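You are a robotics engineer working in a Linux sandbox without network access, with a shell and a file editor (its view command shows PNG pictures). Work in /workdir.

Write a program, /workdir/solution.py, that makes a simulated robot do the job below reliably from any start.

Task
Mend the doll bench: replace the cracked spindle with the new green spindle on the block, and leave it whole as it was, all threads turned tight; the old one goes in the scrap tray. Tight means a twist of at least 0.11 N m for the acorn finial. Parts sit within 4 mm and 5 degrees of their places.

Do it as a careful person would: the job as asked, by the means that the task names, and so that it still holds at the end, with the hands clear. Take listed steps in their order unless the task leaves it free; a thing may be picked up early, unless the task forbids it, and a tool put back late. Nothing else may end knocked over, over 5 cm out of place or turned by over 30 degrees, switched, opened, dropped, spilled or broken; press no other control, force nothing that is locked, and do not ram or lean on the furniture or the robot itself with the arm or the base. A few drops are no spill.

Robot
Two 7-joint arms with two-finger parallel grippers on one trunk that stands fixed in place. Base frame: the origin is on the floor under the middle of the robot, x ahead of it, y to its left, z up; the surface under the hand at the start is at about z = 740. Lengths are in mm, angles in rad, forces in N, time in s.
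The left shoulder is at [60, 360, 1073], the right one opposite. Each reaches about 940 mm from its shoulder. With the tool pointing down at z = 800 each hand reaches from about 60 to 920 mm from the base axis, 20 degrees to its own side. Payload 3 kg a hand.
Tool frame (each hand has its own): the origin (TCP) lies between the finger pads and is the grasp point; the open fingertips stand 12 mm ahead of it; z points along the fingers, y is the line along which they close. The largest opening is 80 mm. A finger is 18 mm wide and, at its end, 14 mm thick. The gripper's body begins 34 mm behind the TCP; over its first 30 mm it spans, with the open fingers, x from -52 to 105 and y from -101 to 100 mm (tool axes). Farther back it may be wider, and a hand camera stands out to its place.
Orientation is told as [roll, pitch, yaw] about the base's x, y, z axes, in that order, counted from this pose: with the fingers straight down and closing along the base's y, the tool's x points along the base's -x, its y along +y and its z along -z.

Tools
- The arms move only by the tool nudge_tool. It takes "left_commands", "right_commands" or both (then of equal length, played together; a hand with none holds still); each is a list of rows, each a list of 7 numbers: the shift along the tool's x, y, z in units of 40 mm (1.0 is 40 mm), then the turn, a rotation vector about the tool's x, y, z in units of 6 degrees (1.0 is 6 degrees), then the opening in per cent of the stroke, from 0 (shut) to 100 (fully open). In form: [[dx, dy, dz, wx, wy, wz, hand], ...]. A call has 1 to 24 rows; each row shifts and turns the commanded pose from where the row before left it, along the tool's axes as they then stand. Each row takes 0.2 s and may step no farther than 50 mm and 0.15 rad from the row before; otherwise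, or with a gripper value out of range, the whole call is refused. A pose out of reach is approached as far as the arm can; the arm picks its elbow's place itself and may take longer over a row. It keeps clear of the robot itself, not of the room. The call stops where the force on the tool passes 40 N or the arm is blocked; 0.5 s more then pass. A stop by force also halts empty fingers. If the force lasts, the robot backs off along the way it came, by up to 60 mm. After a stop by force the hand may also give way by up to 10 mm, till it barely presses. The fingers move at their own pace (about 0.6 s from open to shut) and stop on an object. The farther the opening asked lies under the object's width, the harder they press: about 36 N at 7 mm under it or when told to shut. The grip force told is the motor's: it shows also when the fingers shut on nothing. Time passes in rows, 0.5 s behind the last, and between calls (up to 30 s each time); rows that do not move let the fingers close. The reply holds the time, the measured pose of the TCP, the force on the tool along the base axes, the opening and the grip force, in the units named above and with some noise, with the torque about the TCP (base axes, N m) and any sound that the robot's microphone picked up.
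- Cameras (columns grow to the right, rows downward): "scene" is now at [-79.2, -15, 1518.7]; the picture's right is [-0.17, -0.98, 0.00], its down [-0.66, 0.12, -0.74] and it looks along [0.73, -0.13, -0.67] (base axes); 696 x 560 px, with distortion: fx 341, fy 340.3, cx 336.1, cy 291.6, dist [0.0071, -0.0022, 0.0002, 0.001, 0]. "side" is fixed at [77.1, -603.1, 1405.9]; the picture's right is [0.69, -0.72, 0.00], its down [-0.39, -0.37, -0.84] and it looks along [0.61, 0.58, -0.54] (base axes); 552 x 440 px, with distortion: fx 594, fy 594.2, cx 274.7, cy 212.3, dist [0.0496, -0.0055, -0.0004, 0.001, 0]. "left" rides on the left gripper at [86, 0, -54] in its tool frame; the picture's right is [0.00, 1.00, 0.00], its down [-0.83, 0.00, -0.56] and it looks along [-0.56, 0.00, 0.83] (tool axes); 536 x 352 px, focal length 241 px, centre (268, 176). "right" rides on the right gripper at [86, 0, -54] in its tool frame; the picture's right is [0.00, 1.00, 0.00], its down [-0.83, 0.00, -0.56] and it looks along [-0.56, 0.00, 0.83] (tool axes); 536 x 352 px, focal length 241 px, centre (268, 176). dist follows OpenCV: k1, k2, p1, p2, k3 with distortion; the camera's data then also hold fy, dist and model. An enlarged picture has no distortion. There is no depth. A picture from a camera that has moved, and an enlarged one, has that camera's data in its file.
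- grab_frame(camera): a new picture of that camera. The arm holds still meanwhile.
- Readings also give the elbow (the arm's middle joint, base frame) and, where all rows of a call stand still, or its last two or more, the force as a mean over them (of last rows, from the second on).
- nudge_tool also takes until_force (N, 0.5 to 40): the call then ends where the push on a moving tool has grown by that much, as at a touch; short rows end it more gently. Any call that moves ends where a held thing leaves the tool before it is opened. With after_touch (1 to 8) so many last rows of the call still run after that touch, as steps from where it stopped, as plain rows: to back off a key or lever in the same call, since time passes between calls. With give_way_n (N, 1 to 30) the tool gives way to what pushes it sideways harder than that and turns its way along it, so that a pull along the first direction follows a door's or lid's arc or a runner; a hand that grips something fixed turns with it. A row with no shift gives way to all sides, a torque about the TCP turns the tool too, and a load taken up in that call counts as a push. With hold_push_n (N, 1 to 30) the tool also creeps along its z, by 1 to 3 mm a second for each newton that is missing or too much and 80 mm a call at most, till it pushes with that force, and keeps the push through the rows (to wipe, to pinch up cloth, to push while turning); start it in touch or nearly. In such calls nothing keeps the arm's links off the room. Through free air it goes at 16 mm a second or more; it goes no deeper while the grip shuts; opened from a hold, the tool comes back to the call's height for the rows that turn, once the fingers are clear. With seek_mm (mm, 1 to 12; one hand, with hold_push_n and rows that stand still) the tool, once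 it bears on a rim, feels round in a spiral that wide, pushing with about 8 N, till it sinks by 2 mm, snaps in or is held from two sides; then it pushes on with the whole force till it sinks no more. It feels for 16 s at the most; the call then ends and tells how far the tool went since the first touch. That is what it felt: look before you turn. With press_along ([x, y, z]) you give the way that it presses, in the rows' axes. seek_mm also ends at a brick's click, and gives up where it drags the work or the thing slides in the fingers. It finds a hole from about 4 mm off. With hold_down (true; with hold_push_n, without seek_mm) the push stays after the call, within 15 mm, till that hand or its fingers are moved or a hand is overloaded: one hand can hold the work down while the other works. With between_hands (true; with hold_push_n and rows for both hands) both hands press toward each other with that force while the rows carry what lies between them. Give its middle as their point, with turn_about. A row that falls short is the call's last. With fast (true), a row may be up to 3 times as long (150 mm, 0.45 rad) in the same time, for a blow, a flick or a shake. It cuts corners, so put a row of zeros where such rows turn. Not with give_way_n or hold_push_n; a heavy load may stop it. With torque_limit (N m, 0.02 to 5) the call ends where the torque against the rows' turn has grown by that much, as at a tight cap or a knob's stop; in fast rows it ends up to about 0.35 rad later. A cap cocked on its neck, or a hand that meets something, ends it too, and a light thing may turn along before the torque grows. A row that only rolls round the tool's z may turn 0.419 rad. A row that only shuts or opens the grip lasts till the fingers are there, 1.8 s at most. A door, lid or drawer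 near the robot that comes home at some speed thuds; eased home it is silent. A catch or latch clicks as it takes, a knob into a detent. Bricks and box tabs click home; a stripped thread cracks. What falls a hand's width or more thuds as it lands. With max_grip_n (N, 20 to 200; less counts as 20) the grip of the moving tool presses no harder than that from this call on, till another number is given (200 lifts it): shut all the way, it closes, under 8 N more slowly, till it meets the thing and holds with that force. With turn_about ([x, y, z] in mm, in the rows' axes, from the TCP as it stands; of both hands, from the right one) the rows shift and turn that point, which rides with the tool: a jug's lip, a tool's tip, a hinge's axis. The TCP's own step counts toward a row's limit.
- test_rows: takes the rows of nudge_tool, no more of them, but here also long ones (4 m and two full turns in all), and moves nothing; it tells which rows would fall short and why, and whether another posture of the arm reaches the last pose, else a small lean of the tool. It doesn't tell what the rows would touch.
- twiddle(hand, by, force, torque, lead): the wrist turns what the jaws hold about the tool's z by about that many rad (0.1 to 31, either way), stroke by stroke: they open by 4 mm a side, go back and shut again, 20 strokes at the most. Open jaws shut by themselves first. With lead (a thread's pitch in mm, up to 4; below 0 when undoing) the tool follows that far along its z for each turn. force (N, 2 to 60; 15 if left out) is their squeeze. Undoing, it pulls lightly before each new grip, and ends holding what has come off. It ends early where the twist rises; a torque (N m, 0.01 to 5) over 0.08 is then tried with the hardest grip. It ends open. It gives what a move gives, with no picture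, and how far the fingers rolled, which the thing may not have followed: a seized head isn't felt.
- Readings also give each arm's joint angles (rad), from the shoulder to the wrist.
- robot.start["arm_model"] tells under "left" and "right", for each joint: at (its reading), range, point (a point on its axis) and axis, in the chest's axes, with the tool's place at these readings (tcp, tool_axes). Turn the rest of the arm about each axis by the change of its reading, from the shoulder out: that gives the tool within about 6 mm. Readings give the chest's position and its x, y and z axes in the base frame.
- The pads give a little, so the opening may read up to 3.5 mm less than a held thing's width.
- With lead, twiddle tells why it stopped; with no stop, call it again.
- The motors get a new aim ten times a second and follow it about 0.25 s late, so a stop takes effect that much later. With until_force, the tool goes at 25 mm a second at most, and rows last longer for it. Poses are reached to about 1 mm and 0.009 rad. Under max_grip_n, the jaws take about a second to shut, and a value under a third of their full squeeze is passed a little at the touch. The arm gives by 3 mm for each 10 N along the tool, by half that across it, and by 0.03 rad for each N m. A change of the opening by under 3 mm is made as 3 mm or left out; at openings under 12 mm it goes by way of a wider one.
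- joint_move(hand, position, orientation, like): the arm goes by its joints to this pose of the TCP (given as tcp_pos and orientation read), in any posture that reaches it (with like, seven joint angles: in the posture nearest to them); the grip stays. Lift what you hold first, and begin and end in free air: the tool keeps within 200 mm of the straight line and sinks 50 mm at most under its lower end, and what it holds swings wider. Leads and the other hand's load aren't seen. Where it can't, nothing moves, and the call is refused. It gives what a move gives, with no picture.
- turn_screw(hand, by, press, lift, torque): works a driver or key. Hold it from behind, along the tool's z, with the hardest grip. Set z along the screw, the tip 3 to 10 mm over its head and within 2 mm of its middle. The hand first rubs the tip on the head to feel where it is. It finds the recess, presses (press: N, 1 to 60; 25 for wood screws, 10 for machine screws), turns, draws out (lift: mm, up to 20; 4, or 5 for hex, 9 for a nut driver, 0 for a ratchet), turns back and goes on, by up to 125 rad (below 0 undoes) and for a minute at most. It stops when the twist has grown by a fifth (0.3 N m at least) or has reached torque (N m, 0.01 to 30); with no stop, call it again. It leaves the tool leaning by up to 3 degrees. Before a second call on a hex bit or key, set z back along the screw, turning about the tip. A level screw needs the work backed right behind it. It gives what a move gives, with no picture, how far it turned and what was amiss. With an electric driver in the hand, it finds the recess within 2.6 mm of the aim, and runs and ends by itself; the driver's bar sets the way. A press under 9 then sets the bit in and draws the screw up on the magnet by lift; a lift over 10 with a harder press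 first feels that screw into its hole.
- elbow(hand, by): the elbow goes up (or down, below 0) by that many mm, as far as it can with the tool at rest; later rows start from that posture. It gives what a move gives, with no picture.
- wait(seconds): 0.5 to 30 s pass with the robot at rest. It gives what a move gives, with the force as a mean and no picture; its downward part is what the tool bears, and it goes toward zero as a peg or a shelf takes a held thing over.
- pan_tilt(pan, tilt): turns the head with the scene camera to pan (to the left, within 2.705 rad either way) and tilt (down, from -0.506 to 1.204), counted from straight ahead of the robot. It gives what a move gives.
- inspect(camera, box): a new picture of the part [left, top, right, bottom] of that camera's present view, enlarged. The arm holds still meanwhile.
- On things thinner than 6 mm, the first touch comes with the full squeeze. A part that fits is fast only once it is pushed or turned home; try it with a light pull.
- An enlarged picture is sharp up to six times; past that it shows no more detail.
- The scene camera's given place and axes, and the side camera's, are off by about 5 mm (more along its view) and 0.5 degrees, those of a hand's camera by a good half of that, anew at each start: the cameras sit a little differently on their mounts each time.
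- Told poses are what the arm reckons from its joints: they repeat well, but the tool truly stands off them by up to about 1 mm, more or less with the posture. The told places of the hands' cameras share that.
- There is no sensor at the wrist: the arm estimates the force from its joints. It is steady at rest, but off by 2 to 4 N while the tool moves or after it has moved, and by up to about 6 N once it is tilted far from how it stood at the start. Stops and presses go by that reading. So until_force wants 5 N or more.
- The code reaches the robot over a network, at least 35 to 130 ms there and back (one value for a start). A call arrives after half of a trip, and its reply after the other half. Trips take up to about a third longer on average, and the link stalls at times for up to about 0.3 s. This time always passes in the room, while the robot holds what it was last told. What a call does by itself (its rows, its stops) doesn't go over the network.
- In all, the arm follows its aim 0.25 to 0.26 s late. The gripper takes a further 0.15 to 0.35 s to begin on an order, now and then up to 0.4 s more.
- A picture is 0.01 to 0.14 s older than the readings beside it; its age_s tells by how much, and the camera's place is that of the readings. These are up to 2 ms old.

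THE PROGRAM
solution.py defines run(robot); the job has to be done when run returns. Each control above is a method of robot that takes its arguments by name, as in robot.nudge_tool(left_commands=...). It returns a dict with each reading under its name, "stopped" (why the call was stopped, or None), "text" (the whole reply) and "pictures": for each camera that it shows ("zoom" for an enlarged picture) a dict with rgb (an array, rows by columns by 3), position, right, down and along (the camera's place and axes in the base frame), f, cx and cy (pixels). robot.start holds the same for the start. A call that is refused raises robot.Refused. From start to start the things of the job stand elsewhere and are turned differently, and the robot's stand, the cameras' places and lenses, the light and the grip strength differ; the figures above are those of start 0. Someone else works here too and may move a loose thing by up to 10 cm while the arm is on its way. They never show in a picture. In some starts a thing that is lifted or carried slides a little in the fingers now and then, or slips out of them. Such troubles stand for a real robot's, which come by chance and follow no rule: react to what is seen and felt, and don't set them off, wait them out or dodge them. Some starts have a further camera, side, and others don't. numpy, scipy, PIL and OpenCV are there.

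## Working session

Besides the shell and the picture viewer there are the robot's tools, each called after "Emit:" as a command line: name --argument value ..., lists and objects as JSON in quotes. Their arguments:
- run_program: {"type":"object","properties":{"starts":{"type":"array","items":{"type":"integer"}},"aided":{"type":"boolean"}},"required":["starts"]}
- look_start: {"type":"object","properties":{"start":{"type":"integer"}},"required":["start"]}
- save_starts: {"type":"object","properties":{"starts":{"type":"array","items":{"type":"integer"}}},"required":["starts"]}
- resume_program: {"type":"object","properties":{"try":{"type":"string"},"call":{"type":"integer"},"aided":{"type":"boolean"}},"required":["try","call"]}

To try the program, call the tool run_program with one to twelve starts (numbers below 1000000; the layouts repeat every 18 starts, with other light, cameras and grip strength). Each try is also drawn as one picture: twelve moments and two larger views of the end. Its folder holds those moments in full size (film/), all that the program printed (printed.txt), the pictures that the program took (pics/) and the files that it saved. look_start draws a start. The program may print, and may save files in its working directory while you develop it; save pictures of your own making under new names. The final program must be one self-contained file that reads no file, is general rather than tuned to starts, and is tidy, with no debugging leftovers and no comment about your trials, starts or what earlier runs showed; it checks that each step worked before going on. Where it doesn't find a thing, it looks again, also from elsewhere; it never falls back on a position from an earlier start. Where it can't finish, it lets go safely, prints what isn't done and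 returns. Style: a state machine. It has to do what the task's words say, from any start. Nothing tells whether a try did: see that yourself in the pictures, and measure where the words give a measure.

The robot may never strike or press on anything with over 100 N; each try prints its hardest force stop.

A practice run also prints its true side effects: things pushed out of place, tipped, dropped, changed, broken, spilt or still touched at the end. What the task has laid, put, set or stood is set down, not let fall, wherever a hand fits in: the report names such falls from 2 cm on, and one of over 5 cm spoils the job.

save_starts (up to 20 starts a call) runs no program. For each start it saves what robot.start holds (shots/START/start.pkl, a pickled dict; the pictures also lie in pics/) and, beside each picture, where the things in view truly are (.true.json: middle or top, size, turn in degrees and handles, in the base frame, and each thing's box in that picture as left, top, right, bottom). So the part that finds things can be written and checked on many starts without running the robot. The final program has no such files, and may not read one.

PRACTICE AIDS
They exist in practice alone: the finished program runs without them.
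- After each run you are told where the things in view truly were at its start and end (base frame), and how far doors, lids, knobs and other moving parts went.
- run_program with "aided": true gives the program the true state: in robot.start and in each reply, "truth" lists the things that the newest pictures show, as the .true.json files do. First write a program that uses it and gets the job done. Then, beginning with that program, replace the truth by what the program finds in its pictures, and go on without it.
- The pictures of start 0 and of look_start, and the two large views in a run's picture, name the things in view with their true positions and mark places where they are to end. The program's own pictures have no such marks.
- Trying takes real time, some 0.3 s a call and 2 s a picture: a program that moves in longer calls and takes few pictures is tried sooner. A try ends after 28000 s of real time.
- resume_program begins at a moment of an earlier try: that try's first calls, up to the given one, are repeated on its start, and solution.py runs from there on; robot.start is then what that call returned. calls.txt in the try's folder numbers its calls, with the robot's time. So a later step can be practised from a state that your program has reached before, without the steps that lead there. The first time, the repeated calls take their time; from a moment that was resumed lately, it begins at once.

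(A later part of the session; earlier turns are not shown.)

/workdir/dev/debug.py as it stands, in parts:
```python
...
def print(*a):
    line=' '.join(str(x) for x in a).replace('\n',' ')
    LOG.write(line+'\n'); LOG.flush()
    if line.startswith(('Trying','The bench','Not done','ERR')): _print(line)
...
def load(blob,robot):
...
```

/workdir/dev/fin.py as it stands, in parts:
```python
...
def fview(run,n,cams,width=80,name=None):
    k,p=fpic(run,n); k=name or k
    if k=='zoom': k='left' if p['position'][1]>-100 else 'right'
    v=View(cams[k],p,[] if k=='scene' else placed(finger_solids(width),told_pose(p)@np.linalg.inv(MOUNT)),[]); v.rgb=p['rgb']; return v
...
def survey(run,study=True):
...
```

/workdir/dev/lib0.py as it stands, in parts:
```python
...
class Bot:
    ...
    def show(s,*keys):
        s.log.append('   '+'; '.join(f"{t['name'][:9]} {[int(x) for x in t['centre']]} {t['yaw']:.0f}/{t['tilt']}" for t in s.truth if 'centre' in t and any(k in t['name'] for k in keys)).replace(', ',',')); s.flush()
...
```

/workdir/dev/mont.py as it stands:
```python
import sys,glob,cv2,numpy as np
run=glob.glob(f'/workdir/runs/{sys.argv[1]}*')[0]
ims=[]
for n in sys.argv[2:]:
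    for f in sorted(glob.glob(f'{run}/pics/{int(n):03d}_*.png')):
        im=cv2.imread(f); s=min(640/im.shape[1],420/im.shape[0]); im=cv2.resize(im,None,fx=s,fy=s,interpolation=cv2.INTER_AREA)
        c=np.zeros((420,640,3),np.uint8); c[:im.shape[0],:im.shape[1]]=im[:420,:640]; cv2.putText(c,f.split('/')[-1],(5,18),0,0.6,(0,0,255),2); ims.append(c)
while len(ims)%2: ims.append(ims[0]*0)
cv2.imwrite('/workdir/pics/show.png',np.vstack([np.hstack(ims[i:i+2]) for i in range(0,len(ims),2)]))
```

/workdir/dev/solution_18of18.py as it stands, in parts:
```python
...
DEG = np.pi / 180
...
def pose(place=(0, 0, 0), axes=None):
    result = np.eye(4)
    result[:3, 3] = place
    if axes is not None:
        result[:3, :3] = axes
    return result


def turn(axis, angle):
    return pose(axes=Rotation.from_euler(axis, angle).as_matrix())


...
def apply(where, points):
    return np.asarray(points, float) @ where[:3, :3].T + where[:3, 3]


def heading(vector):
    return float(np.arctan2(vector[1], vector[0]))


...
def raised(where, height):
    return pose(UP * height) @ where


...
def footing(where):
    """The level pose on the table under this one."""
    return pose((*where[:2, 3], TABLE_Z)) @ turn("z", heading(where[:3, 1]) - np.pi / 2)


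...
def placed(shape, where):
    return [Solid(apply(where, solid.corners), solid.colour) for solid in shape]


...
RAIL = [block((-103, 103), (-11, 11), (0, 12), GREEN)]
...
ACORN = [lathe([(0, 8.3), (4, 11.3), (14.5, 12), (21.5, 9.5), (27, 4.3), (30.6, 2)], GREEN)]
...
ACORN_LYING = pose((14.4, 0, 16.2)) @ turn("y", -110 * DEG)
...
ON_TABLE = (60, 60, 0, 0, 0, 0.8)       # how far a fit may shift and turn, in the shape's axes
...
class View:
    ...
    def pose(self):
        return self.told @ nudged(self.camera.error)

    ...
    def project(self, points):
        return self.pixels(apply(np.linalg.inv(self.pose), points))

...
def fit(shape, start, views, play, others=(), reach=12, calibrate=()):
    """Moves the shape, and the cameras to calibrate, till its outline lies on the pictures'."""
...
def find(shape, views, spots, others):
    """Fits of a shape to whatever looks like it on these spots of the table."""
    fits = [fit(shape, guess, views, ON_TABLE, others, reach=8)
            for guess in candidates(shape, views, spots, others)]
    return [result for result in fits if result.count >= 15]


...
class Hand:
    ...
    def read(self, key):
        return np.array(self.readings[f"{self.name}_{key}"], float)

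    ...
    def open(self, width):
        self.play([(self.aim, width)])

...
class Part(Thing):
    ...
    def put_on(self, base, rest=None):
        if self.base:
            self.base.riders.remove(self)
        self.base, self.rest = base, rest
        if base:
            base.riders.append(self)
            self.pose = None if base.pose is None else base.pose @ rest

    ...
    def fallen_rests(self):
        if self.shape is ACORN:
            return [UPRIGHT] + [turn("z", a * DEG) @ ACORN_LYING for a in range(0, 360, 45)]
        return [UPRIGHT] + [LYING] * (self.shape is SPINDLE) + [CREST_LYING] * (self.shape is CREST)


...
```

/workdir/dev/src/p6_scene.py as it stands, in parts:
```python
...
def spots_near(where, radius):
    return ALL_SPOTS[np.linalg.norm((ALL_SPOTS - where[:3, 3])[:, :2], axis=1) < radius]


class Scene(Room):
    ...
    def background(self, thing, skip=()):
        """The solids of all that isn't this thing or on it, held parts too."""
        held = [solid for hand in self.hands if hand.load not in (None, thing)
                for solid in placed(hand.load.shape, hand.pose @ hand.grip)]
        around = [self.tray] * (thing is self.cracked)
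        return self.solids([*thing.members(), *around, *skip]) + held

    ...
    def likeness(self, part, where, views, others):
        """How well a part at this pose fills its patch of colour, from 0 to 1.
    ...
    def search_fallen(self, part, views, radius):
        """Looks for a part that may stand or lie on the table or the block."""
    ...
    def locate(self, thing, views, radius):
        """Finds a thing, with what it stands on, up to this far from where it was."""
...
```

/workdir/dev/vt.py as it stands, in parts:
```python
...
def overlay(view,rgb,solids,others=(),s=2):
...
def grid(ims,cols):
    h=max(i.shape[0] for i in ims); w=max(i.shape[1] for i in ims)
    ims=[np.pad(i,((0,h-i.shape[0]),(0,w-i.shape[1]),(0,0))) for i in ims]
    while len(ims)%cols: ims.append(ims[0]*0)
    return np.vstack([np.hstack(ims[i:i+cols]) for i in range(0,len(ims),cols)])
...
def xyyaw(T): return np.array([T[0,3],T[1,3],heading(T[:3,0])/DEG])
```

```bash
cd /workdir && cat dev/src/p7_plans.py
```

```text
# --------------------------------------------------------------------------------- plans

HOLD_TILT = -64 * DEG
MEETING = (520, 0, 1050)        # where the hands pass a part from one to the other
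HANGING = np.linalg.inv(tool_pose(UP * SPINDLE_GRIP_Z, 0))     # the grip on a pulled spindle
LYING_GRASPS = [np.linalg.inv(LYING) @ tool_pose((-28, 0, 13 + 0.1 * tilt), yaw, tilt * DEG)
                for yaw in (0, np.pi) for tilt in (0, 14, 26)]
Laying = namedtuple("Laying", "spindle arc")    # its pose when laid, and the tool's way there


def moved(points, poses):
    """The points as each of the poses places them."""
    return np.asarray(points, float) @ poses[:, :3, :3].transpose(0, 2, 1) + poses[:, None, :3, 3]


def short_of(values, wanted):
    return np.maximum(wanted - values, 0)


def hold_poses(bench, spot):
    """The holder's way onto this spot of the seat: back and high, back, over it, on it."""
    x, y = spot
    return [bench @ tool_pose((x, y, SEAT_Z + z), np.pi / 2, HOLD_TILT)
            for y, z in ((-140, 130), (-100, 30), (y, 30), (y, 15.5))]


def layings(middle, grip):
    """The ways to lay a spindle down from this grip, with its middle over that pose.

    One that hangs is stood on its foot and tipped over; it then turns about the fingertips.
    """
    spindle = middle @ LYING
    if abs(grip[2, 2]) < 0.9:
        return [Laying(spindle, [spindle @ np.linalg.inv(grip)])]
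    length = grip[2, 3] - 10.5
    leans = np.linspace(27, 77, 11) * DEG
    tips = [(SPINDLE_LENGTH / 2 - length * sin, 0, length * cos + 4 * sin)
            for sin, cos in zip(np.sin(leans), np.cos(leans))]
    return [Laying(spindle, [middle @ tool_pose(tip, yaw, tilt) @ pose(-10 * UP)
                             for tip, tilt in zip(tips, np.linspace(*tilts, 11) * DEG)])
            for yaw, *tilts in ((np.pi, 27, 27), (np.pi, 27, 14), (np.pi, 27, 0), (0, -27, 0))]


class Planner:
    """Chooses where the bench, the parts and the hands go."""

    def __init__(self, scene, worker, holder):
        self.scene, self.worker, self.holder = scene, worker, holder
        self.thread_spot = (-20 * holder.side, -46)     # leaves room round both finials

    @property
    def pull_spot(self):
        x = self.scene.cracked.seat[0, 3]
        return x - 17 * np.sign(x), -27

    def can_hold(self, spot):
        bench = self.scene.bench
        room = self.scene.clearance(self.holder, hold_poses(bench.pose, spot)[1:], 24,
                                    skip=bench.members(), slack=0.02, alone=True)
        return room.min() > -12

    def on_holders_side(self, poses):
        return (np.linalg.inv(self.scene.bench.pose) @ poses)[..., 1, 3] < -60

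    def lookout(self, side, distance, height):
        """A clear pose of the worker whose camera sees the bench from that side, or None."""
        bench = self.scene.bench.pose
        yaw = heading(bench[:3, 0]) + side + np.pi
        place = bench[:3, 3] - distance * level(yaw) + UP * height
        homeward = level(heading(self.worker.arm.shoulder - place))
        goals = [tool_pose(place + homeward * back, yaw) for back in range(0, 121, 20)]
        room = self.scene.clearance(self.worker, goals, 60, slack=0.25)
        return next((goal for goal, free in zip(goals, room) if free > 20), None)

    def watch_pose(self):
        """A pose of the holder whose camera faces the bench's back."""
        bench = self.scene.bench.pose
        goals = [bench @ turn("z", a * DEG) @ tool_pose((0, -215, 250), np.pi / 2, -42 * DEG)
                 for a in (0, 10, -10, 20, -20)]
        room = self.scene.clearance(self.holder, goals, 80, slack=0.25, alone=True)
        return goals[int(np.argmax(np.minimum(room, 25)))]

    def bench_way(self, goal):
        """Poses of the bench on the clearest of a few ways to the goal, and the room it leaves."""
        scene, bench = self.scene, self.scene.bench
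        start, end = (np.array([*apply(where, BENCH_MIDDLE), heading(where[:3, 0])])
                      for where in (bench.pose, goal))
        end[3] = start[3] + wrapped(end[3] - start[3])
        points = skin(bench.whole())
        best, most = None, -np.inf
        for shifted, turned in ((0.5, 0.5), (1, 0), (0, 1), (0.5, 0), (1, 0.5)):
            via = start + (end - start) * (shifted, shifted, 0, turned)
            way = [bench.pose]
            for a, b in ((start, via), (via, end)):
                count = int(max(np.linalg.norm(b[:3] - a[:3]) / 14, abs(b[3] - a[3]) / 0.08)) + 1
                way += [pose(row[:3]) @ turn("z", row[3]) @ pose(-BENCH_MIDDLE)
                        for row in np.linspace(a, b, count + 1)[1:]]
            swept = moved(points, np.array(way))
            room = np.minimum(scene.distance(swept, bench.members()).min(1),
                              scene.map.inland(swept[:, points[:, 2] < 5]).min(1))
            room = room.min() + max(0, 15 - room[0])
            if room > most + 3:
                best, most = way, room
            if room > 25:
                break
        return best, most

    def bench_carrier(self, goal, opening):
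        """A hand, and its grasp on the top part, that can bring the bench to the goal."""
        top = self.scene.top_part()
        way = raised(np.array(self.bench_way(goal)[0]) @ top.rest, HOVER)

        def ease(choice):
            hand, grasp = choice
            room = self.scene.access(hand, [top.pose @ grasp], opening=opening, skip=[top],
                                     alone=True)
            return min(room[0] + 15, 100 * hand.arm.solve(way @ grasp)[1].min(), 25)

        return max(itertools.product((self.worker, self.holder), top.grasps()), key=ease)

    def work_pose(self):
        """The nearest pose of the bench at which both hands work with ease."""
        scene, bench = self.scene, self.scene.bench
        now, members = bench.pose, bench.members()
        goals, costs = [], []
        for facing in (60, 70, 80, 90, 100):
            yaw = -self.holder.side * facing * DEG - np.pi / 2
            turned = pose(apply(now, BENCH_MIDDLE)) @ turn("z", yaw) @ pose(-BENCH_MIDDLE)
            for shift in itertools.product(range(-260, 261, 20), range(-260, 261, 20), [0]):
                goals.append(pose(shift) @ turned)
                costs.append(np.linalg.norm(shift) + 40 * abs(wrapped(yaw - heading(now[:3, 0]))))
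        goals, costs = np.array(goals), np.array(costs)

        def demand(values, least, wanted):
            nonlocal goals, costs
            costs = (costs + 200 * short_of(values, wanted) / (wanted - least))[values > least]
            goals = goals[values > least]
            if not len(goals):
                raise Setback("there is no place to work on the bench")

        posts = [(x, 0, 250) for x in POST_XS]
        reach = self.worker.arm.stretch(moved(posts, goals))
        demand(np.minimum(770 - reach.max(1), reach.min(1) - 380), 0, 35)
        demand(scene.map.inland(moved(bench.skin[bench.skin[:, 2] < 5], goals)).min(1), 25, 50)
        demand(scene.distance(moved(bench.skin, goals), members).min(1), 12, 45)
        demand(scene.map.distance(moved(posts, goals)).min(1), 110, 140)
        if scene.new.base is not bench:
            back = [(x, 0, 100) for x in (0, *POST_XS)]
            demand(scene.new.distance(moved(back, goals)).min(1), 70, 150)
        for part in scene.loose_parts():
            demand(part.distance(moved(bench.skin * (1, 1, 0), goals)).min(1), 40, 80)
        for step in (hold_poses(np.eye(4), self.pull_spot)[3],
                     *hold_poses(np.eye(4), self.thread_spot)[1::2]):
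            demand(self.holder.arm.solve(goals @ step)[1], 0.3, 0.55)
            demand(scene.clearance(self.holder, goals @ step, 24, skip=members, alone=True), 5, 15)
        order = np.argsort(costs)[:60]
        goals, costs = goals[order], costs[order]
        demand(np.array([self.bench_way(goal)[1] for goal in goals]), 8, 22)
        best, least = None, np.inf
        for i in np.argsort(costs)[:12]:
            if costs[i] < least:
                bench.settle(goals[i])
                room = self.scrap_room()
                bench.settle(now)
                if costs[i] + 15 * max(0, 15 - room) < least:
                    best, least = goals[i], costs[i] + 15 * max(0, 15 - room)
        return best

    def home_pose(self, first):
        """The nearest pose to its first one that the bench can be brought to."""
        shifts = sorted(itertools.product(range(-100, 101, 20), range(-100, 101, 20), [0]),
                        key=np.linalg.norm)
        goals = (pose(shift) @ first for shift in shifts)
        return next((goal for goal in goals if self.bench_way(goal)[1] > 4), self.scene.bench.pose)

    def bare_poses(self, near, radius):
        """Level poses, turned all ways, on bare table within this distance of a point."""
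        spots = self.scene.map.spots
        spots = spots[(np.rint(spots / 10) % 2 == 0).all(1)]
        spots = spots[np.linalg.norm(spots - near[:2], axis=1) < radius]
        turns = np.array([turn("z", a * DEG) for a in range(0, 360, 30)])
        places = np.array([pose((*spot, TABLE_Z)) for spot in spots]).reshape(-1, 1, 4, 4)
        return (places @ turns).reshape(-1, 4, 4)

    def parking_pose(self, hand):
        """Where to put down the held part, with room left for the boards that come off next."""
        scene = self.scene
        things = scene.things
        try:
            for board in (scene.rail, scene.crest):
                if board.base is scene.cracked.base is scene.bench:
                    grasp = max(board.grasps(), key=lambda g: hand.arm.solve(board.pose @ [g])[1])
                    kept_free = Thing(board.name, board.shape)
                    kept_free.pose = self.free_spot(hand, board, np.linalg.inv(grasp))
                    scene.things = scene.things + [kept_free]
            return self.free_spot(hand, hand.load, hand.grip)
        except Setback:
            scene.things = things
            return self.free_spot(hand, hand.load, hand.grip)
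        finally:
            scene.things = things

    def free_spot(self, hand, part, grip):
        """A level pose on bare table for a part in this grip: near by and out of the way."""
        scene, worker = self.scene, self.worker
        rest, tool = part.set_down(grip)
        next_grasp = min(part.awkward_grasps(rest),
                         key=lambda grasp: awkwardness(grasp) - 100 * grasp[:3, 1] @ tool[:3, 1])
        poses, body = self.bare_poses(worker.arm.shoulder, 770), apply(rest, part.skin)
        feet = moved(body[body[:, 2] < 5], poses)
        inland, apart = scene.map.inland(feet).min(1), scene.distance(feet, [part]).min(1)
        free = (inland > 25) & (apart > 14)
        poses, feet, inland, apart = poses[free], feet[free], inland[free], apart[free]
        goals, again = poses @ tool, poses @ rest @ next_grasp
        turning = abs(wrapped(np.arctan2(-goals[:, 0, 1], goals[:, 1, 1]) - yaw_of(hand.aim)))
        reach = worker.arm.stretch(poses[:, :3, 3])
        costs = (np.linalg.norm((goals - hand.aim)[:, :2, 3], axis=1) + 25 * turning
                 + 3 * short_of(inland, 90) + 0.4 * short_of(apart, 48) ** 2
                 + 3 * short_of(scene.map.distance(feet + 150 * UP).max(1), 200)
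                 + 2 * short_of(scene.bench.distance(poses[:, :3, 3] + 60 * UP), 200)
                 + 2 * short_of(700, reach) + 600 * self.on_holders_side(poses))
        options = dict(opening=part.opening(next_grasp), skip=[part], slack=0.25, laden=False)
        order, best, least = np.argsort(costs), None, np.inf
        for first in range(0, len(order), 400):
            batch = order[first:first + 400]
            if costs[batch[0]] > least:
                break
            room = np.minimum(scene.clearance(hand, goals[batch], **options),
                              scene.clearance(worker, again[batch], alone=True, **options))
            twist = sum(abs(each.arm.solve(there[batch])[0][:, 4])
                        for each, there in ((hand, goals), (worker, again)))
            totals = costs[batch] + 20 * short_of(room, 22) + 150 * twist
            totals[room <= 5] = np.inf
            if totals.min() < least:
                best, least = poses[batch[totals.argmin()]], totals.min()
        if best is None:
            raise Setback(f"there is no place to put down the {part.name}")
        return best

    def laying_room(self, hand, layings, alone=False, touch=()):
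        options = dict(touch=touch, skip=[self.scene.cracked], slack=0.2, alone=alone, laden=False)
        ends = [[laying.arc[end] for laying in layings] for end in (0, -1)]
        return np.minimum(*(self.scene.clearance(hand, goals, 24, **options) for goals in ends))

    def tray_laying(self, hand, grip, alone=False):
        """The best way to lay a spindle in the tray from this grip, and the room it leaves."""
        tray = self.scene.tray
        outline = [(54, 0, 0), (-54, 0, 0), *itertools.product((-42, -18), (-28, 28), [0])]
        options, margins = [], []
        for x, y, yaw in itertools.product((-14, 0, 14), (-14, 0, 14), range(0, 360, 20)):
            middle = pose((x, y, TRAY_FLOOR)) @ turn("z", yaw * DEG)
            margin = (TRAY_SIZE - 3 - abs(apply(middle, outline)[:, :2])).min()
            if margin > 8:
                options += layings(tray.pose @ middle, grip)
                margins += [margin] * (len(options) - len(margins))
        room = np.minimum(self.laying_room(hand, options, alone, [tray]), 18)
        best = int(np.argmax(room + 0.4 * np.minimum(margins, 20)))
        return options[best], room[best]

    def scrap_grasps(self, hand):
        """This hand's grasps on a lying spindle that leave most room at the tray, and that room."""
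        rooms = [self.tray_laying(hand, np.linalg.inv(grasp), True)[1] for grasp in LYING_GRASPS]
        most = max(rooms)
        return [grasp for grasp, room in zip(LYING_GRASPS, rooms) if room > most - 5], most

    def scrap_room(self):
        """The room that is left at the tray, less some if it takes the holder to get there."""
        room = self.tray_laying(self.worker, HANGING, alone=True)[1]
        return room if room > 11 else max(room, self.scrap_grasps(self.holder)[1] - 7)

    def handover_laying(self, giver, taker):
        """A way to lay the spindle on the table where the other hand can pick it up."""
        scene = self.scene
        middles = self.bare_poses(taker.arm.shoulder, 760)
        middles = middles[giver.arm.stretch(middles[:, :3, 3]) < 760]
        around = moved(list(itertools.product((-55, 0, 55), (-25, 25), [5])), middles)
        space = np.minimum(scene.map.inland(around) - 25, scene.distance(around)).min(1)
        order = np.argsort(-space)[:300]
        options = [laying for middle in middles[order] for laying in layings(middle, giver.grip)]
        space = np.repeat(space[order], len(options) // len(order))
        picks = [scene.clearance(taker, [laying.spindle @ grasp for laying in options], 30,
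                                 slack=0.25, alone=True) for grasp in self.scrap_grasps(taker)[0]]
        room = np.minimum(self.laying_room(giver, options), np.max(picks, axis=0))
        if room.max() < 3:
            raise Setback("there is no place to hand the spindle over")
        return options[int(np.argmax(np.minimum(room, 14) + 0.1 * np.minimum(space, 70)))]
```

```bash
cd /workdir && python3 dev/mont.py 068_start1063 178 200 202 203 222 250; sed -n 175,200p runs/068_start1063/calls.txt | cut -c1-200
```

```text
175 372.0 s inspect
176 374.6 s nudge_tool
177 375.6 s nudge_tool
178 377.2 s nudge_tool
179 378.8 s nudge_tool
180 380.5 s nudge_tool
181 381.5 s nudge_tool
182 382.4 s elbow
183 383.4 s nudge_tool
184 384.4 s elbow
185 389.6 s nudge_tool
186 389.8 s grab_frame
187 391.0 s nudge_tool
188 393.0 s nudge_tool
189 393.8 s nudge_tool
190 396.4 s nudge_tool
191 397.3 s elbow
192 399.5 s nudge_tool
193 399.6 s grab_frame
194 399.6 s grab_frame
195 399.8 s grab_frame
196 400.2 s inspect
197 400.3 s inspect
198 401.9 s nudge_tool
199 403.6 s nudge_tool
200 404.5 s nudge_tool
```

View /workdir/pics/show.png

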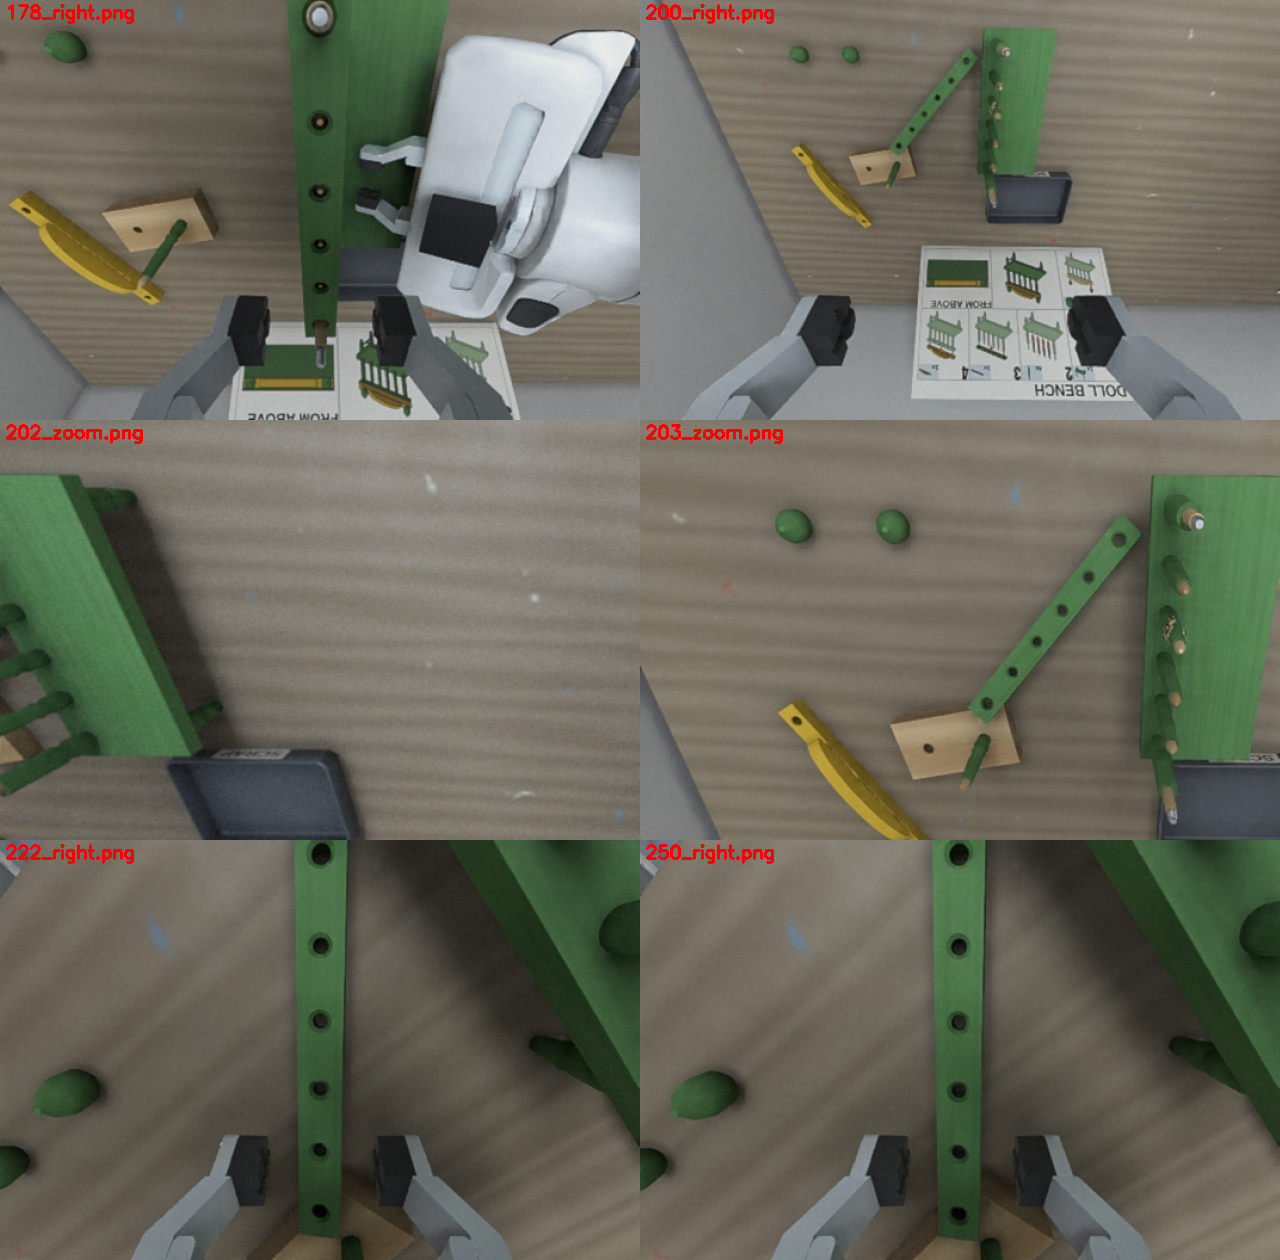

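```bash
cd /workdir && cat > dev/t14.py <<'E'
exec(open('/workdir/dev/fin.py').read())
run='068_start1063'
sc,views,cams=survey(run)
print(xyyaw(sc.bench.pose),xyyaw(sc.stand.pose))
for p in (*sc.finials,sc.crest,sc.rail): p.put_on(None); p.pose=None
far=[fview(run,n,cams) for n in (199,200,201)]
print(sc.locate(sc.bench,far,300), xyyaw(sc.bench.pose))
close=[fview(run,202,cams,name='left'),fview(run,203,cams,name='right')]
sc.rail.pose=pose((555,-298,740))
print(sc.search_fallen(sc.rail,close,200), xyyaw(sc.rail.pose))
near=fview(run,222,cams,38)
for vs,nm in (([near],'near'),(close,'close'),(far,'far')):
  for pitch in np.arange(-0.2,0.21,0.04):
    rest=raised(turn('y',pitch),103*abs(np.sin(pitch)))
    r=fit(placed(RAIL,rest),footing(sc.rail.pose),vs,ON_TABLE,sc.background(sc.rail),20)
    w=r.pose@rest
    print(nm,round(pitch,2),round(r.support,2),r.count,apply(w,(0,0,6)),round(heading(w[:3,0])/DEG,1),round(sc.likeness(sc.rail,w,vs,sc.background(sc.rail)),2))
r=fit(RAIL,sc.rail.pose,[near],(60,60,30,0,0.2,0.8),sc.background(sc.rail),30)
print(r.support,apply(r.pose,(0,0,6)),r.pose[2,0])
E
python3 dev/t14.py
```

```text
[ 601.47 -187.03  -81.12] [ 660.84 -366.06  -80.21]
True [ 548.45 -204.32  179.41]
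True [ 553.57 -297.43  -41.87]
near -0.2 0.7 322 [ 542.97 -287.76  766.34] -42.5 0.94
near -0.16 0.77 338 [ 549.13 -293.28  762.33] -42.4 0.93
near -0.12 0.86 357 [ 555.62 -299.19  758.29] -42.4 0.9
near -0.08 0.78 377 [ 562.57 -305.54  754.21] -42.4 0.87
near -0.04 0.94 310 [ 386.27 -147.54  750.11] -42.5 0.0
near 0.0 0.0 326 [ 553.19 -298.66  746.  ] -43.1 0.87
near 0.04 0.09 122 [ 646.04 -386.42  750.11] -44.3 0.22
near 0.08 0.25 349 [ 558.   -302.33  754.21] -43.2 0.92
near 0.12 0.29 341 [ 558.87 -301.62  758.29] -41.3 0.88
near 0.16 0.17 132 [ 494.76 -243.26  762.33] -43.0 0.69
near 0.2 0.13 98 [ 480.12 -230.18  766.34] -42.5 0.6
close -0.2 0.64 312 [ 551.35 -297.85  766.34] -42.9 0.9
close -0.16 0.85 309 [ 551.85 -297.81  762.33] -42.7 0.9
close -0.12 0.97 309 [ 552.66 -298.06  758.29] -42.5 0.89
close -0.08 0.63 310 [ 552.95 -297.84  754.21] -42.3 0.88
close -0.04 0.85 288 [ 553.12 -297.51  750.11] -42.1 0.86
close 0.0 0.78 284 [ 553.57 -297.43  746.  ] -41.9 0.84
close 0.04 0.83 286 [ 553.21 -297.61  750.11] -41.7 0.86
close 0.08 0.65 310 [ 552.76 -297.65  754.21] -41.4 0.9
close 0.12 0.64 302 [ 552.16 -297.6   758.29] -41.2 0.93
close 0.16 0.67 294 [ 551.43 -297.43  762.33] -41.0 0.95
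close 0.2 0.69 293 [ 550.61 -297.16  766.34] -40.8 0.95
far -0.2 0.66 238 [ 551.35 -298.32  766.34] -42.9 0.89
far -0.16 0.93 235 [ 551.84 -298.18  762.33] -42.6 0.87
far -0.12 0.94 233 [ 552.83 -298.53  758.29] -42.4 0.86
far -0.08 0.89 232 [ 553.59 -298.73  754.21] -42.2 0.84
far -0.04 0.83 208 [ 553.43 -298.16  750.11] -42.0 0.81
far 0.0 0.86 206 [ 553.87 -298.07  746.  ] -41.8 0.79
far 0.04 0.85 206 [ 553.4  -298.15  750.11] -41.6 0.81
far 0.08 0.54 225 [ 552.97 -298.24  754.21] -41.3 0.88
far 0.12 0.61 217 [ 552.4  -298.28  758.29] -41.1 0.9
far 0.16 0.57 215 [ 551.6  -298.11  762.33] -40.9 0.92
far 0.2 0.62 212 [ 550.67 -297.81  766.34] -40.6 0.9
0.7501843152992379 [ 552.18 -296.05  762.37] 0.12092881721861466
```

```bash
cd /workdir && cut -c1-150 runs/068_start1069/printed.txt | head -8; python3 - <<'E'
import glob,json,os
fs=sorted(glob.glob('/workdir/runs/068_start1069/pics/*.json'),key=lambda f:int(os.path.basename(f).split('_')[0]))
fs=[f for f in fs if 'true' not in f]
print(len(fs))
for f in fs[66:100]:
    p=json.load(open(f)); print(os.path.basename(f),[round(x) for x in p['position']],[round(x,2) for x in p['along']])
E
```

```text
Trying to fit the new spindle, the rail, the crest board and the finials: the finial doesn't stand as it was left.
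Trying to fetch a part that has gone astray: the finial lies after all.
Trying to fetch a part that has gone astray: the finial stands after all.
Trying to fit the new spindle, the rail, the crest board and the finials: the finial lies after all.
Trying to fetch a part that has gone astray: the finial stands after all.
Trying to fit the new spindle, the rail, the crest board and the finials: the finial lies after all.
Trying to fetch a part that has gone astray: the finial stands after all.
Trying to fit the new spindle, the rail, the crest board and the finials: the finial lies after all.
142
381_right.json [433, -250, 1253] [0.56, 0.0, -0.83]
382_scene.json [-80, -22, 1520] [0.72, -0.19, -0.66]
385_right.json [492, -503, 866] [0.55, -0.13, -0.82]
387_right.json [505, -472, 867] [0.47, -0.31, -0.83]
389_right.json [500, -481, 867] [0.5, -0.26, -0.83]
395_left.json [434, 250, 1253] [0.56, -0.0, -0.83]
396_right.json [432, -250, 1253] [0.56, -0.0, -0.83]
397_scene.json [-80, -22, 1520] [0.72, -0.19, -0.66]
399_right.json [488, -527, 871] [0.56, 0.04, -0.83]
405_left.json [435, 249, 1254] [0.56, 0.01, -0.83]
406_right.json [434, -250, 1253] [0.56, -0.0, -0.83]
407_scene.json [-80, -22, 1520] [0.72, -0.19, -0.66]
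411_right.json [484, -495, 848] [0.71, -0.22, -0.67]
419_left.json [435, 250, 1254] [0.56, 0.0, -0.83]
420_right.json [433, -250, 1253] [0.56, -0.0, -0.83]
421_scene.json [-80, -22, 1520] [0.72, -0.19, -0.66]
423_right.json [488, -520, 871] [0.56, -0.01, -0.83]
430_left.json [434, 250, 1253] [0.57, -0.01, -0.82]
431_right.json [434, -251, 1253] [0.56, 0.0, -0.83]
432_scene.json [-80, -22, 1520] [0.72, -0.19, -0.66]
437_right.json [486, -496, 847] [0.72, -0.2, -0.67]
440_right.json [506, -470, 867] [0.46, -0.32, -0.83]
442_right.json [501, -481, 868] [0.5, -0.26, -0.83]
449_left.json [434, 250, 1253] [0.56, -0.0, -0.83]
450_right.json [433, -251, 1252] [0.56, -0.0, -0.83]
451_scene.json [-80, -22, 1520] [0.72, -0.19, -0.66]
453_right.json [488, -522, 871] [0.56, 0.0, -0.83]
459_left.json [434, 250, 1254] [0.56, -0.0, -0.83]
460_right.json [433, -250, 1253] [0.56, -0.0, -0.83]
461_scene.json [-80, -22, 1520] [0.72, -0.19, -0.66]
464_right.json [485, -493, 847] [0.71, -0.22, -0.67]
471_left.json [434, 250, 1254] [0.56, -0.0, -0.83]
472_right.json [433, -251, 1253] [0.56, -0.0, -0.83]
473_scene.json [-80, -22, 1520] [0.72, -0.19, -0.66]
```

```bash
cd /workdir && python3 - <<'E'
import glob,json,os
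fs=sorted(glob.glob('/workdir/runs/068_start1069/pics/*.json'),key=lambda f:int(os.path.basename(f).split('_')[0]))
fs=[f for f in fs if 'true' not in f]
for f in fs[50:66]:
    p=json.load(open(f)); print(os.path.basename(f),[round(x) for x in p['position']],[round(x,2) for x in p['along']])
E
python3 dev/mont.py 068_start1069 385 387 389 399 411 437
```

```text
315_zoom.json [622, 12, 973] [-0.01, -0.97, -0.24]
322_right.json [708, -300, 1046] [-0.56, 0.0, -0.83]
323_zoom.json [622, 12, 973] [-0.01, -0.97, -0.24]
326_right.json [887, -560, 872] [-0.56, 0.0, -0.83]
337_left.json [434, 250, 1254] [0.56, -0.0, -0.83]
338_right.json [433, -250, 1252] [0.56, -0.0, -0.83]
339_scene.json [-80, -22, 1520] [0.72, -0.19, -0.66]
340_zoom.json [434, 250, 1254] [0.56, -0.0, -0.83]
341_zoom.json [433, -250, 1252] [0.56, -0.0, -0.83]
347_zoom.json [623, 13, 972] [-0.0, -0.97, -0.24]
355_right.json [839, -715, 890] [-0.15, 0.3, -0.94]
357_right.json [838, -715, 890] [-0.14, 0.3, -0.94]
359_right.json [837, -715, 890] [-0.13, 0.3, -0.94]
366_right.json [560, -509, 886] [-0.18, 0.1, -0.98]
371_right.json [560, -509, 918] [-0.18, 0.1, -0.98]
380_left.json [434, 251, 1254] [0.56, -0.0, -0.83]
```

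View /workdir/pics/show.png

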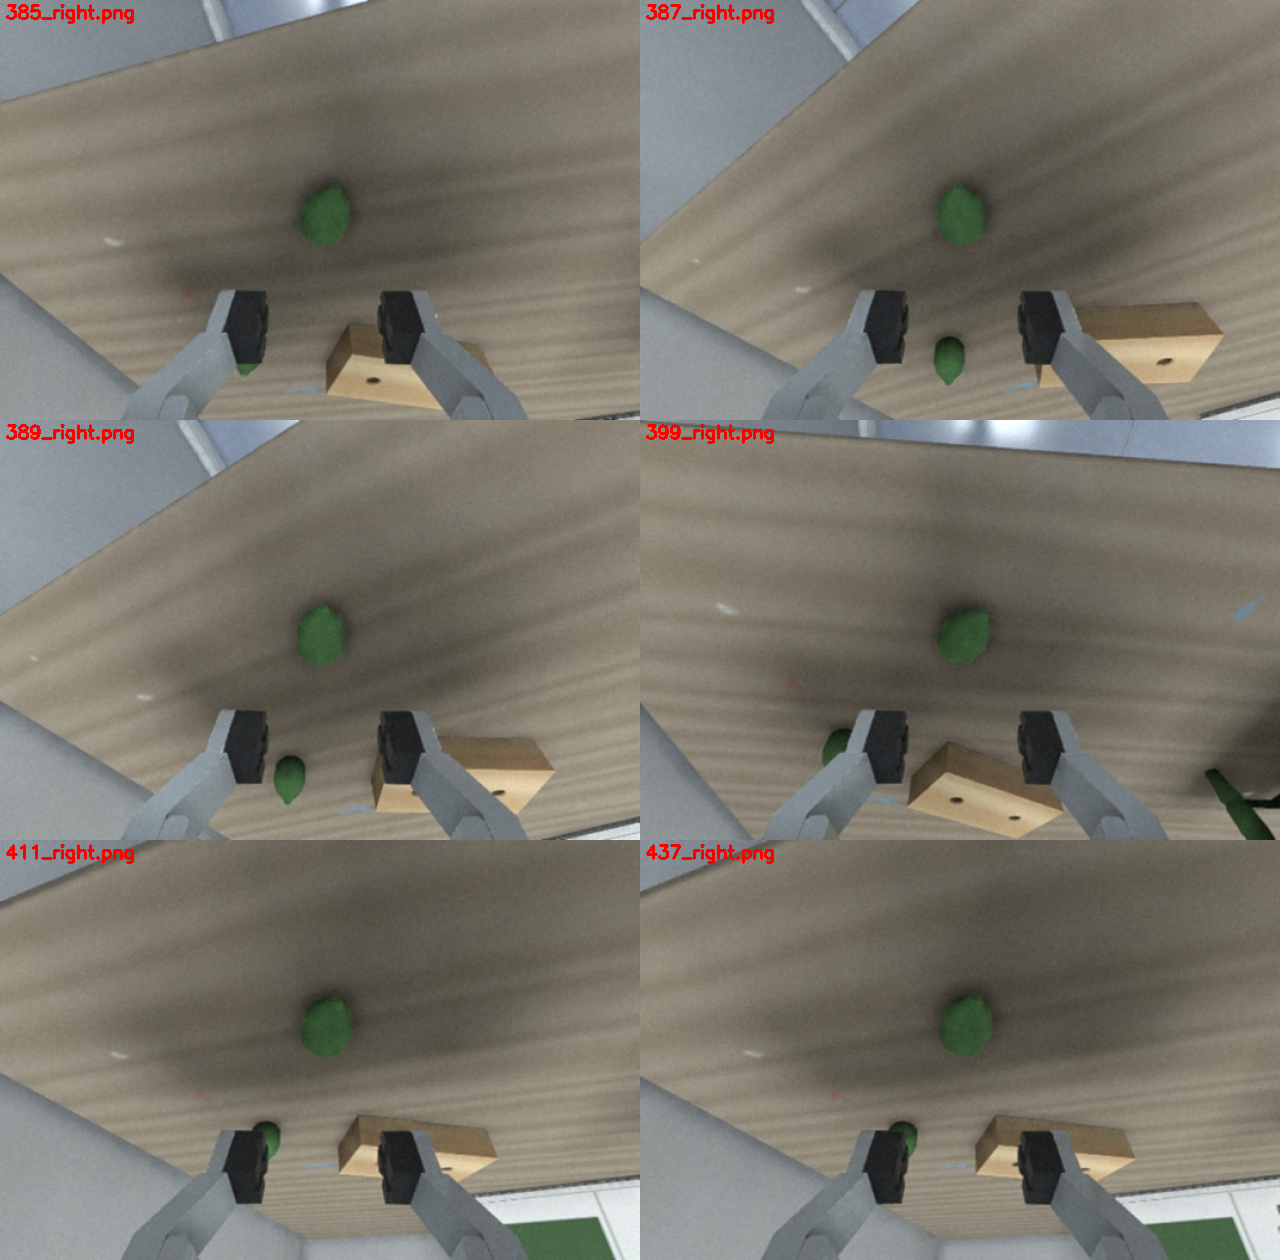

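```bash
cd /workdir && cat > dev/t15.py <<'E'
exec(open('/workdir/dev/fin.py').read())
run='068_start1069'
sc,views,cams=survey(run)
print({k:c.error for k,c in cams.items()})
f=sc.finials[0]; f.put_on(None); sc.finials[1].put_on(None); sc.finials[1].pose=None
ims=[]
for n in (385,387,389,399,411,437):
    v=fview(run,n,cams,40); f.pose=pose((573,-519,740)); others=[]
    out=[]
    for rest in f.fallen_rests():
        spots=spots_near(f.pose,40)
        rs=[(0.7*sc.likeness(f,r.pose@rest,[v],others)+0.3*r.support,sc.likeness(f,r.pose@rest,[v],others),r.support,r.pose@rest) for r in find(placed(ACORN,rest),[v],spots,others)]
        if rs: out.append(max(rs,key=lambda x:x[0]))
    up=out[0]; ly=max(out[1:],key=lambda x:x[0])
    for nm,o in (('up',up),('lying',ly)):
        print(n,nm,np.array(o[:3]),apply(o[3],(0,0,15)),round(heading(o[3][:3,2])/DEG))
        im=overlay(v,v.rgb,placed(ACORN,o[3]),s=4); c=(v.project(apply(o[3],(0,0,15)))*4).astype(int); ims.append(im[c[1]-150:c[1]+150,c[0]-150:c[0]+150])
cv2.imwrite('/workdir/pics/show.png',grid(ims,4))
E
python3 dev/t15.py
```

```text
{'left': array([ 0.59, -1.12, -1.66, -0.  , -0.  ,  0.  ]), 'right': array([-0.62,  3.53, -0.47,  0.  , -0.  , -0.  ]), 'scene': array([ 2.26, -0.89, -0.79,  0.  ,  0.01,  0.  ])}
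385 up [0.81 0.88 0.67] [ 577.38 -520.53  755.  ] -100
385 lying [0.89 0.93 0.77] [ 574.7  -518.72  751.07] 144
387 up [0.87 0.89 0.81] [ 577.45 -520.4   755.  ] -32
387 lying [0.89 0.93 0.79] [ 574.32 -518.57  751.07] 151
389 up [0.9  0.9  0.89] [ 577.46 -520.54  755.  ] -31
389 lying [0.89 0.93 0.79] [ 574.5  -518.94  751.07] 151
399 up [0.66 0.8  0.34] [ 578.24 -519.69  755.  ] -80
399 lying [0.93 0.94 0.89] [ 575.59 -518.74  751.07] 142
411 up [0.86 0.91 0.72] [ 577.   -520.28  755.  ] -142
411 lying [0.84 0.89 0.74] [ 581.22 -522.47  751.07] -25
437 up [0.83 0.9  0.65] [ 576.71 -520.26  755.  ] -141
437 lying [0.88 0.9  0.83] [ 580.81 -522.53  751.07] -28
```

View /workdir/pics/show.png

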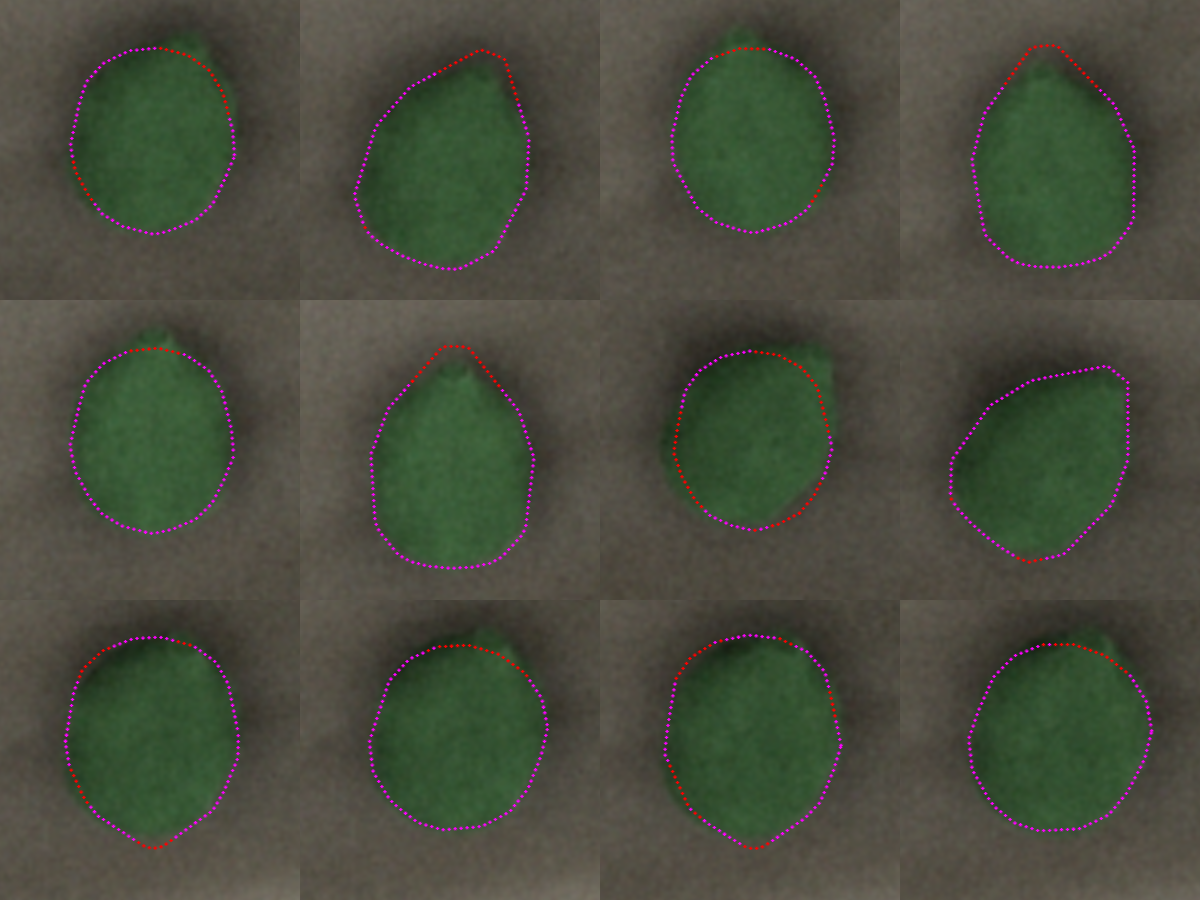

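```bash
cd /workdir; cat > dev/t16.py <<'E'
exec(open('/workdir/dev/fin.py').read())
run='068_start1069'
sc,views,cams=survey(run)
vs=[fview(run,n,cams,40) for n in (371,385,387,389,399,411,437)]
st=pose((574,-519,740))@turn('z',-33*DEG)
for deg in (100,105,110,115,120,125,130,135):
    R=turn('y',-deg*DEG); c=apply(R,ACORN[0].corners); rest=pose((-c[:,0].mean(),0,-c[:,2].min()))@R
    r=fit(placed(ACORN,rest),st,vs,ON_TABLE,[],8); w=r.pose@rest
    each=[round(fit(placed(ACORN,rest),r.pose,[v],ON_TABLE,[],8).support,2) for v in vs]
    print(deg,rest[:3,3],round(r.support,2),apply(w,(0,0,15)),round(heading(w[:3,2])/DEG),each)
r=fit(placed(ACORN,ACORN_LYING),st,vs,(60,60,10,0,0.5,0.8),[],8); w=r.pose@ACORN_LYING
print(r.support,apply(w,(0,0,15)),np.arccos(w[2,2])/DEG,apply(w,ACORN[0].corners)[:,2].min())
ims=[]
for v in vs:
    im=overlay(v,v.rgb,placed(ACORN,w),s=4); c=(v.project(apply(w,(0,0,15)))*4).astype(int); ims.append(im[c[1]-150:c[1]+150,c[0]-150:c[0]+150])
cv2.imwrite('/workdir/pics/show.png',grid(ims,4))
E
python3 dev/t16.py; grep -l "after all" runs/*/printed.txt
```

```text
100 [16.02  0.   14.45] 0.74 [ 574.26 -518.71  751.85] 150 [0.71, 0.7, 0.71, 0.71, 0.84, 0.66, 0.68]
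105 [15.71  0.   15.46] 0.72 [ 574.29 -518.71  751.58] 150 [0.75, 0.71, 0.68, 0.71, 0.82, 0.58, 0.59]
110 [15.29  0.   16.37] 0.71 [ 574.41 -518.72  751.24] 149 [0.81, 0.71, 0.69, 0.69, 0.87, 0.55, 0.58]
115 [14.74  0.   17.78] 0.68 [ 574.46 -518.73  751.44] 148 [0.96, 0.68, 0.71, 0.69, 0.88, 0.54, 0.6]
120 [14.09  0.   19.06] 0.63 [ 574.56 -518.78  751.56] 147 [0.9, 0.65, 0.65, 0.64, 0.75, 0.62, 0.63]
125 [13.32  0.   20.19] 0.62 [ 574.64 -518.82  751.59] 145 [0.88, 0.63, 0.59, 0.6, 0.86, 0.52, 0.54]
130 [12.46  0.   21.22] 0.62 [ 574.78 -518.91  751.57] 144 [0.82, 0.65, 0.66, 0.6, 0.92, 0.56, 0.53]
135 [11.5   0.   23.07] 0.63 [ 574.41 -518.88  752.46] 144 [0.8, 0.67, 0.62, 0.63, 0.93, 0.56, 0.55]
0.9999999999985294 [ 574.55 -518.95  752.43] 83.28635259657817 739.8076197422166
runs/066_start1043/printed.txt
runs/067_start1057/printed.txt
runs/068_start1068/printed.txt
runs/068_start1069/printed.txt
```

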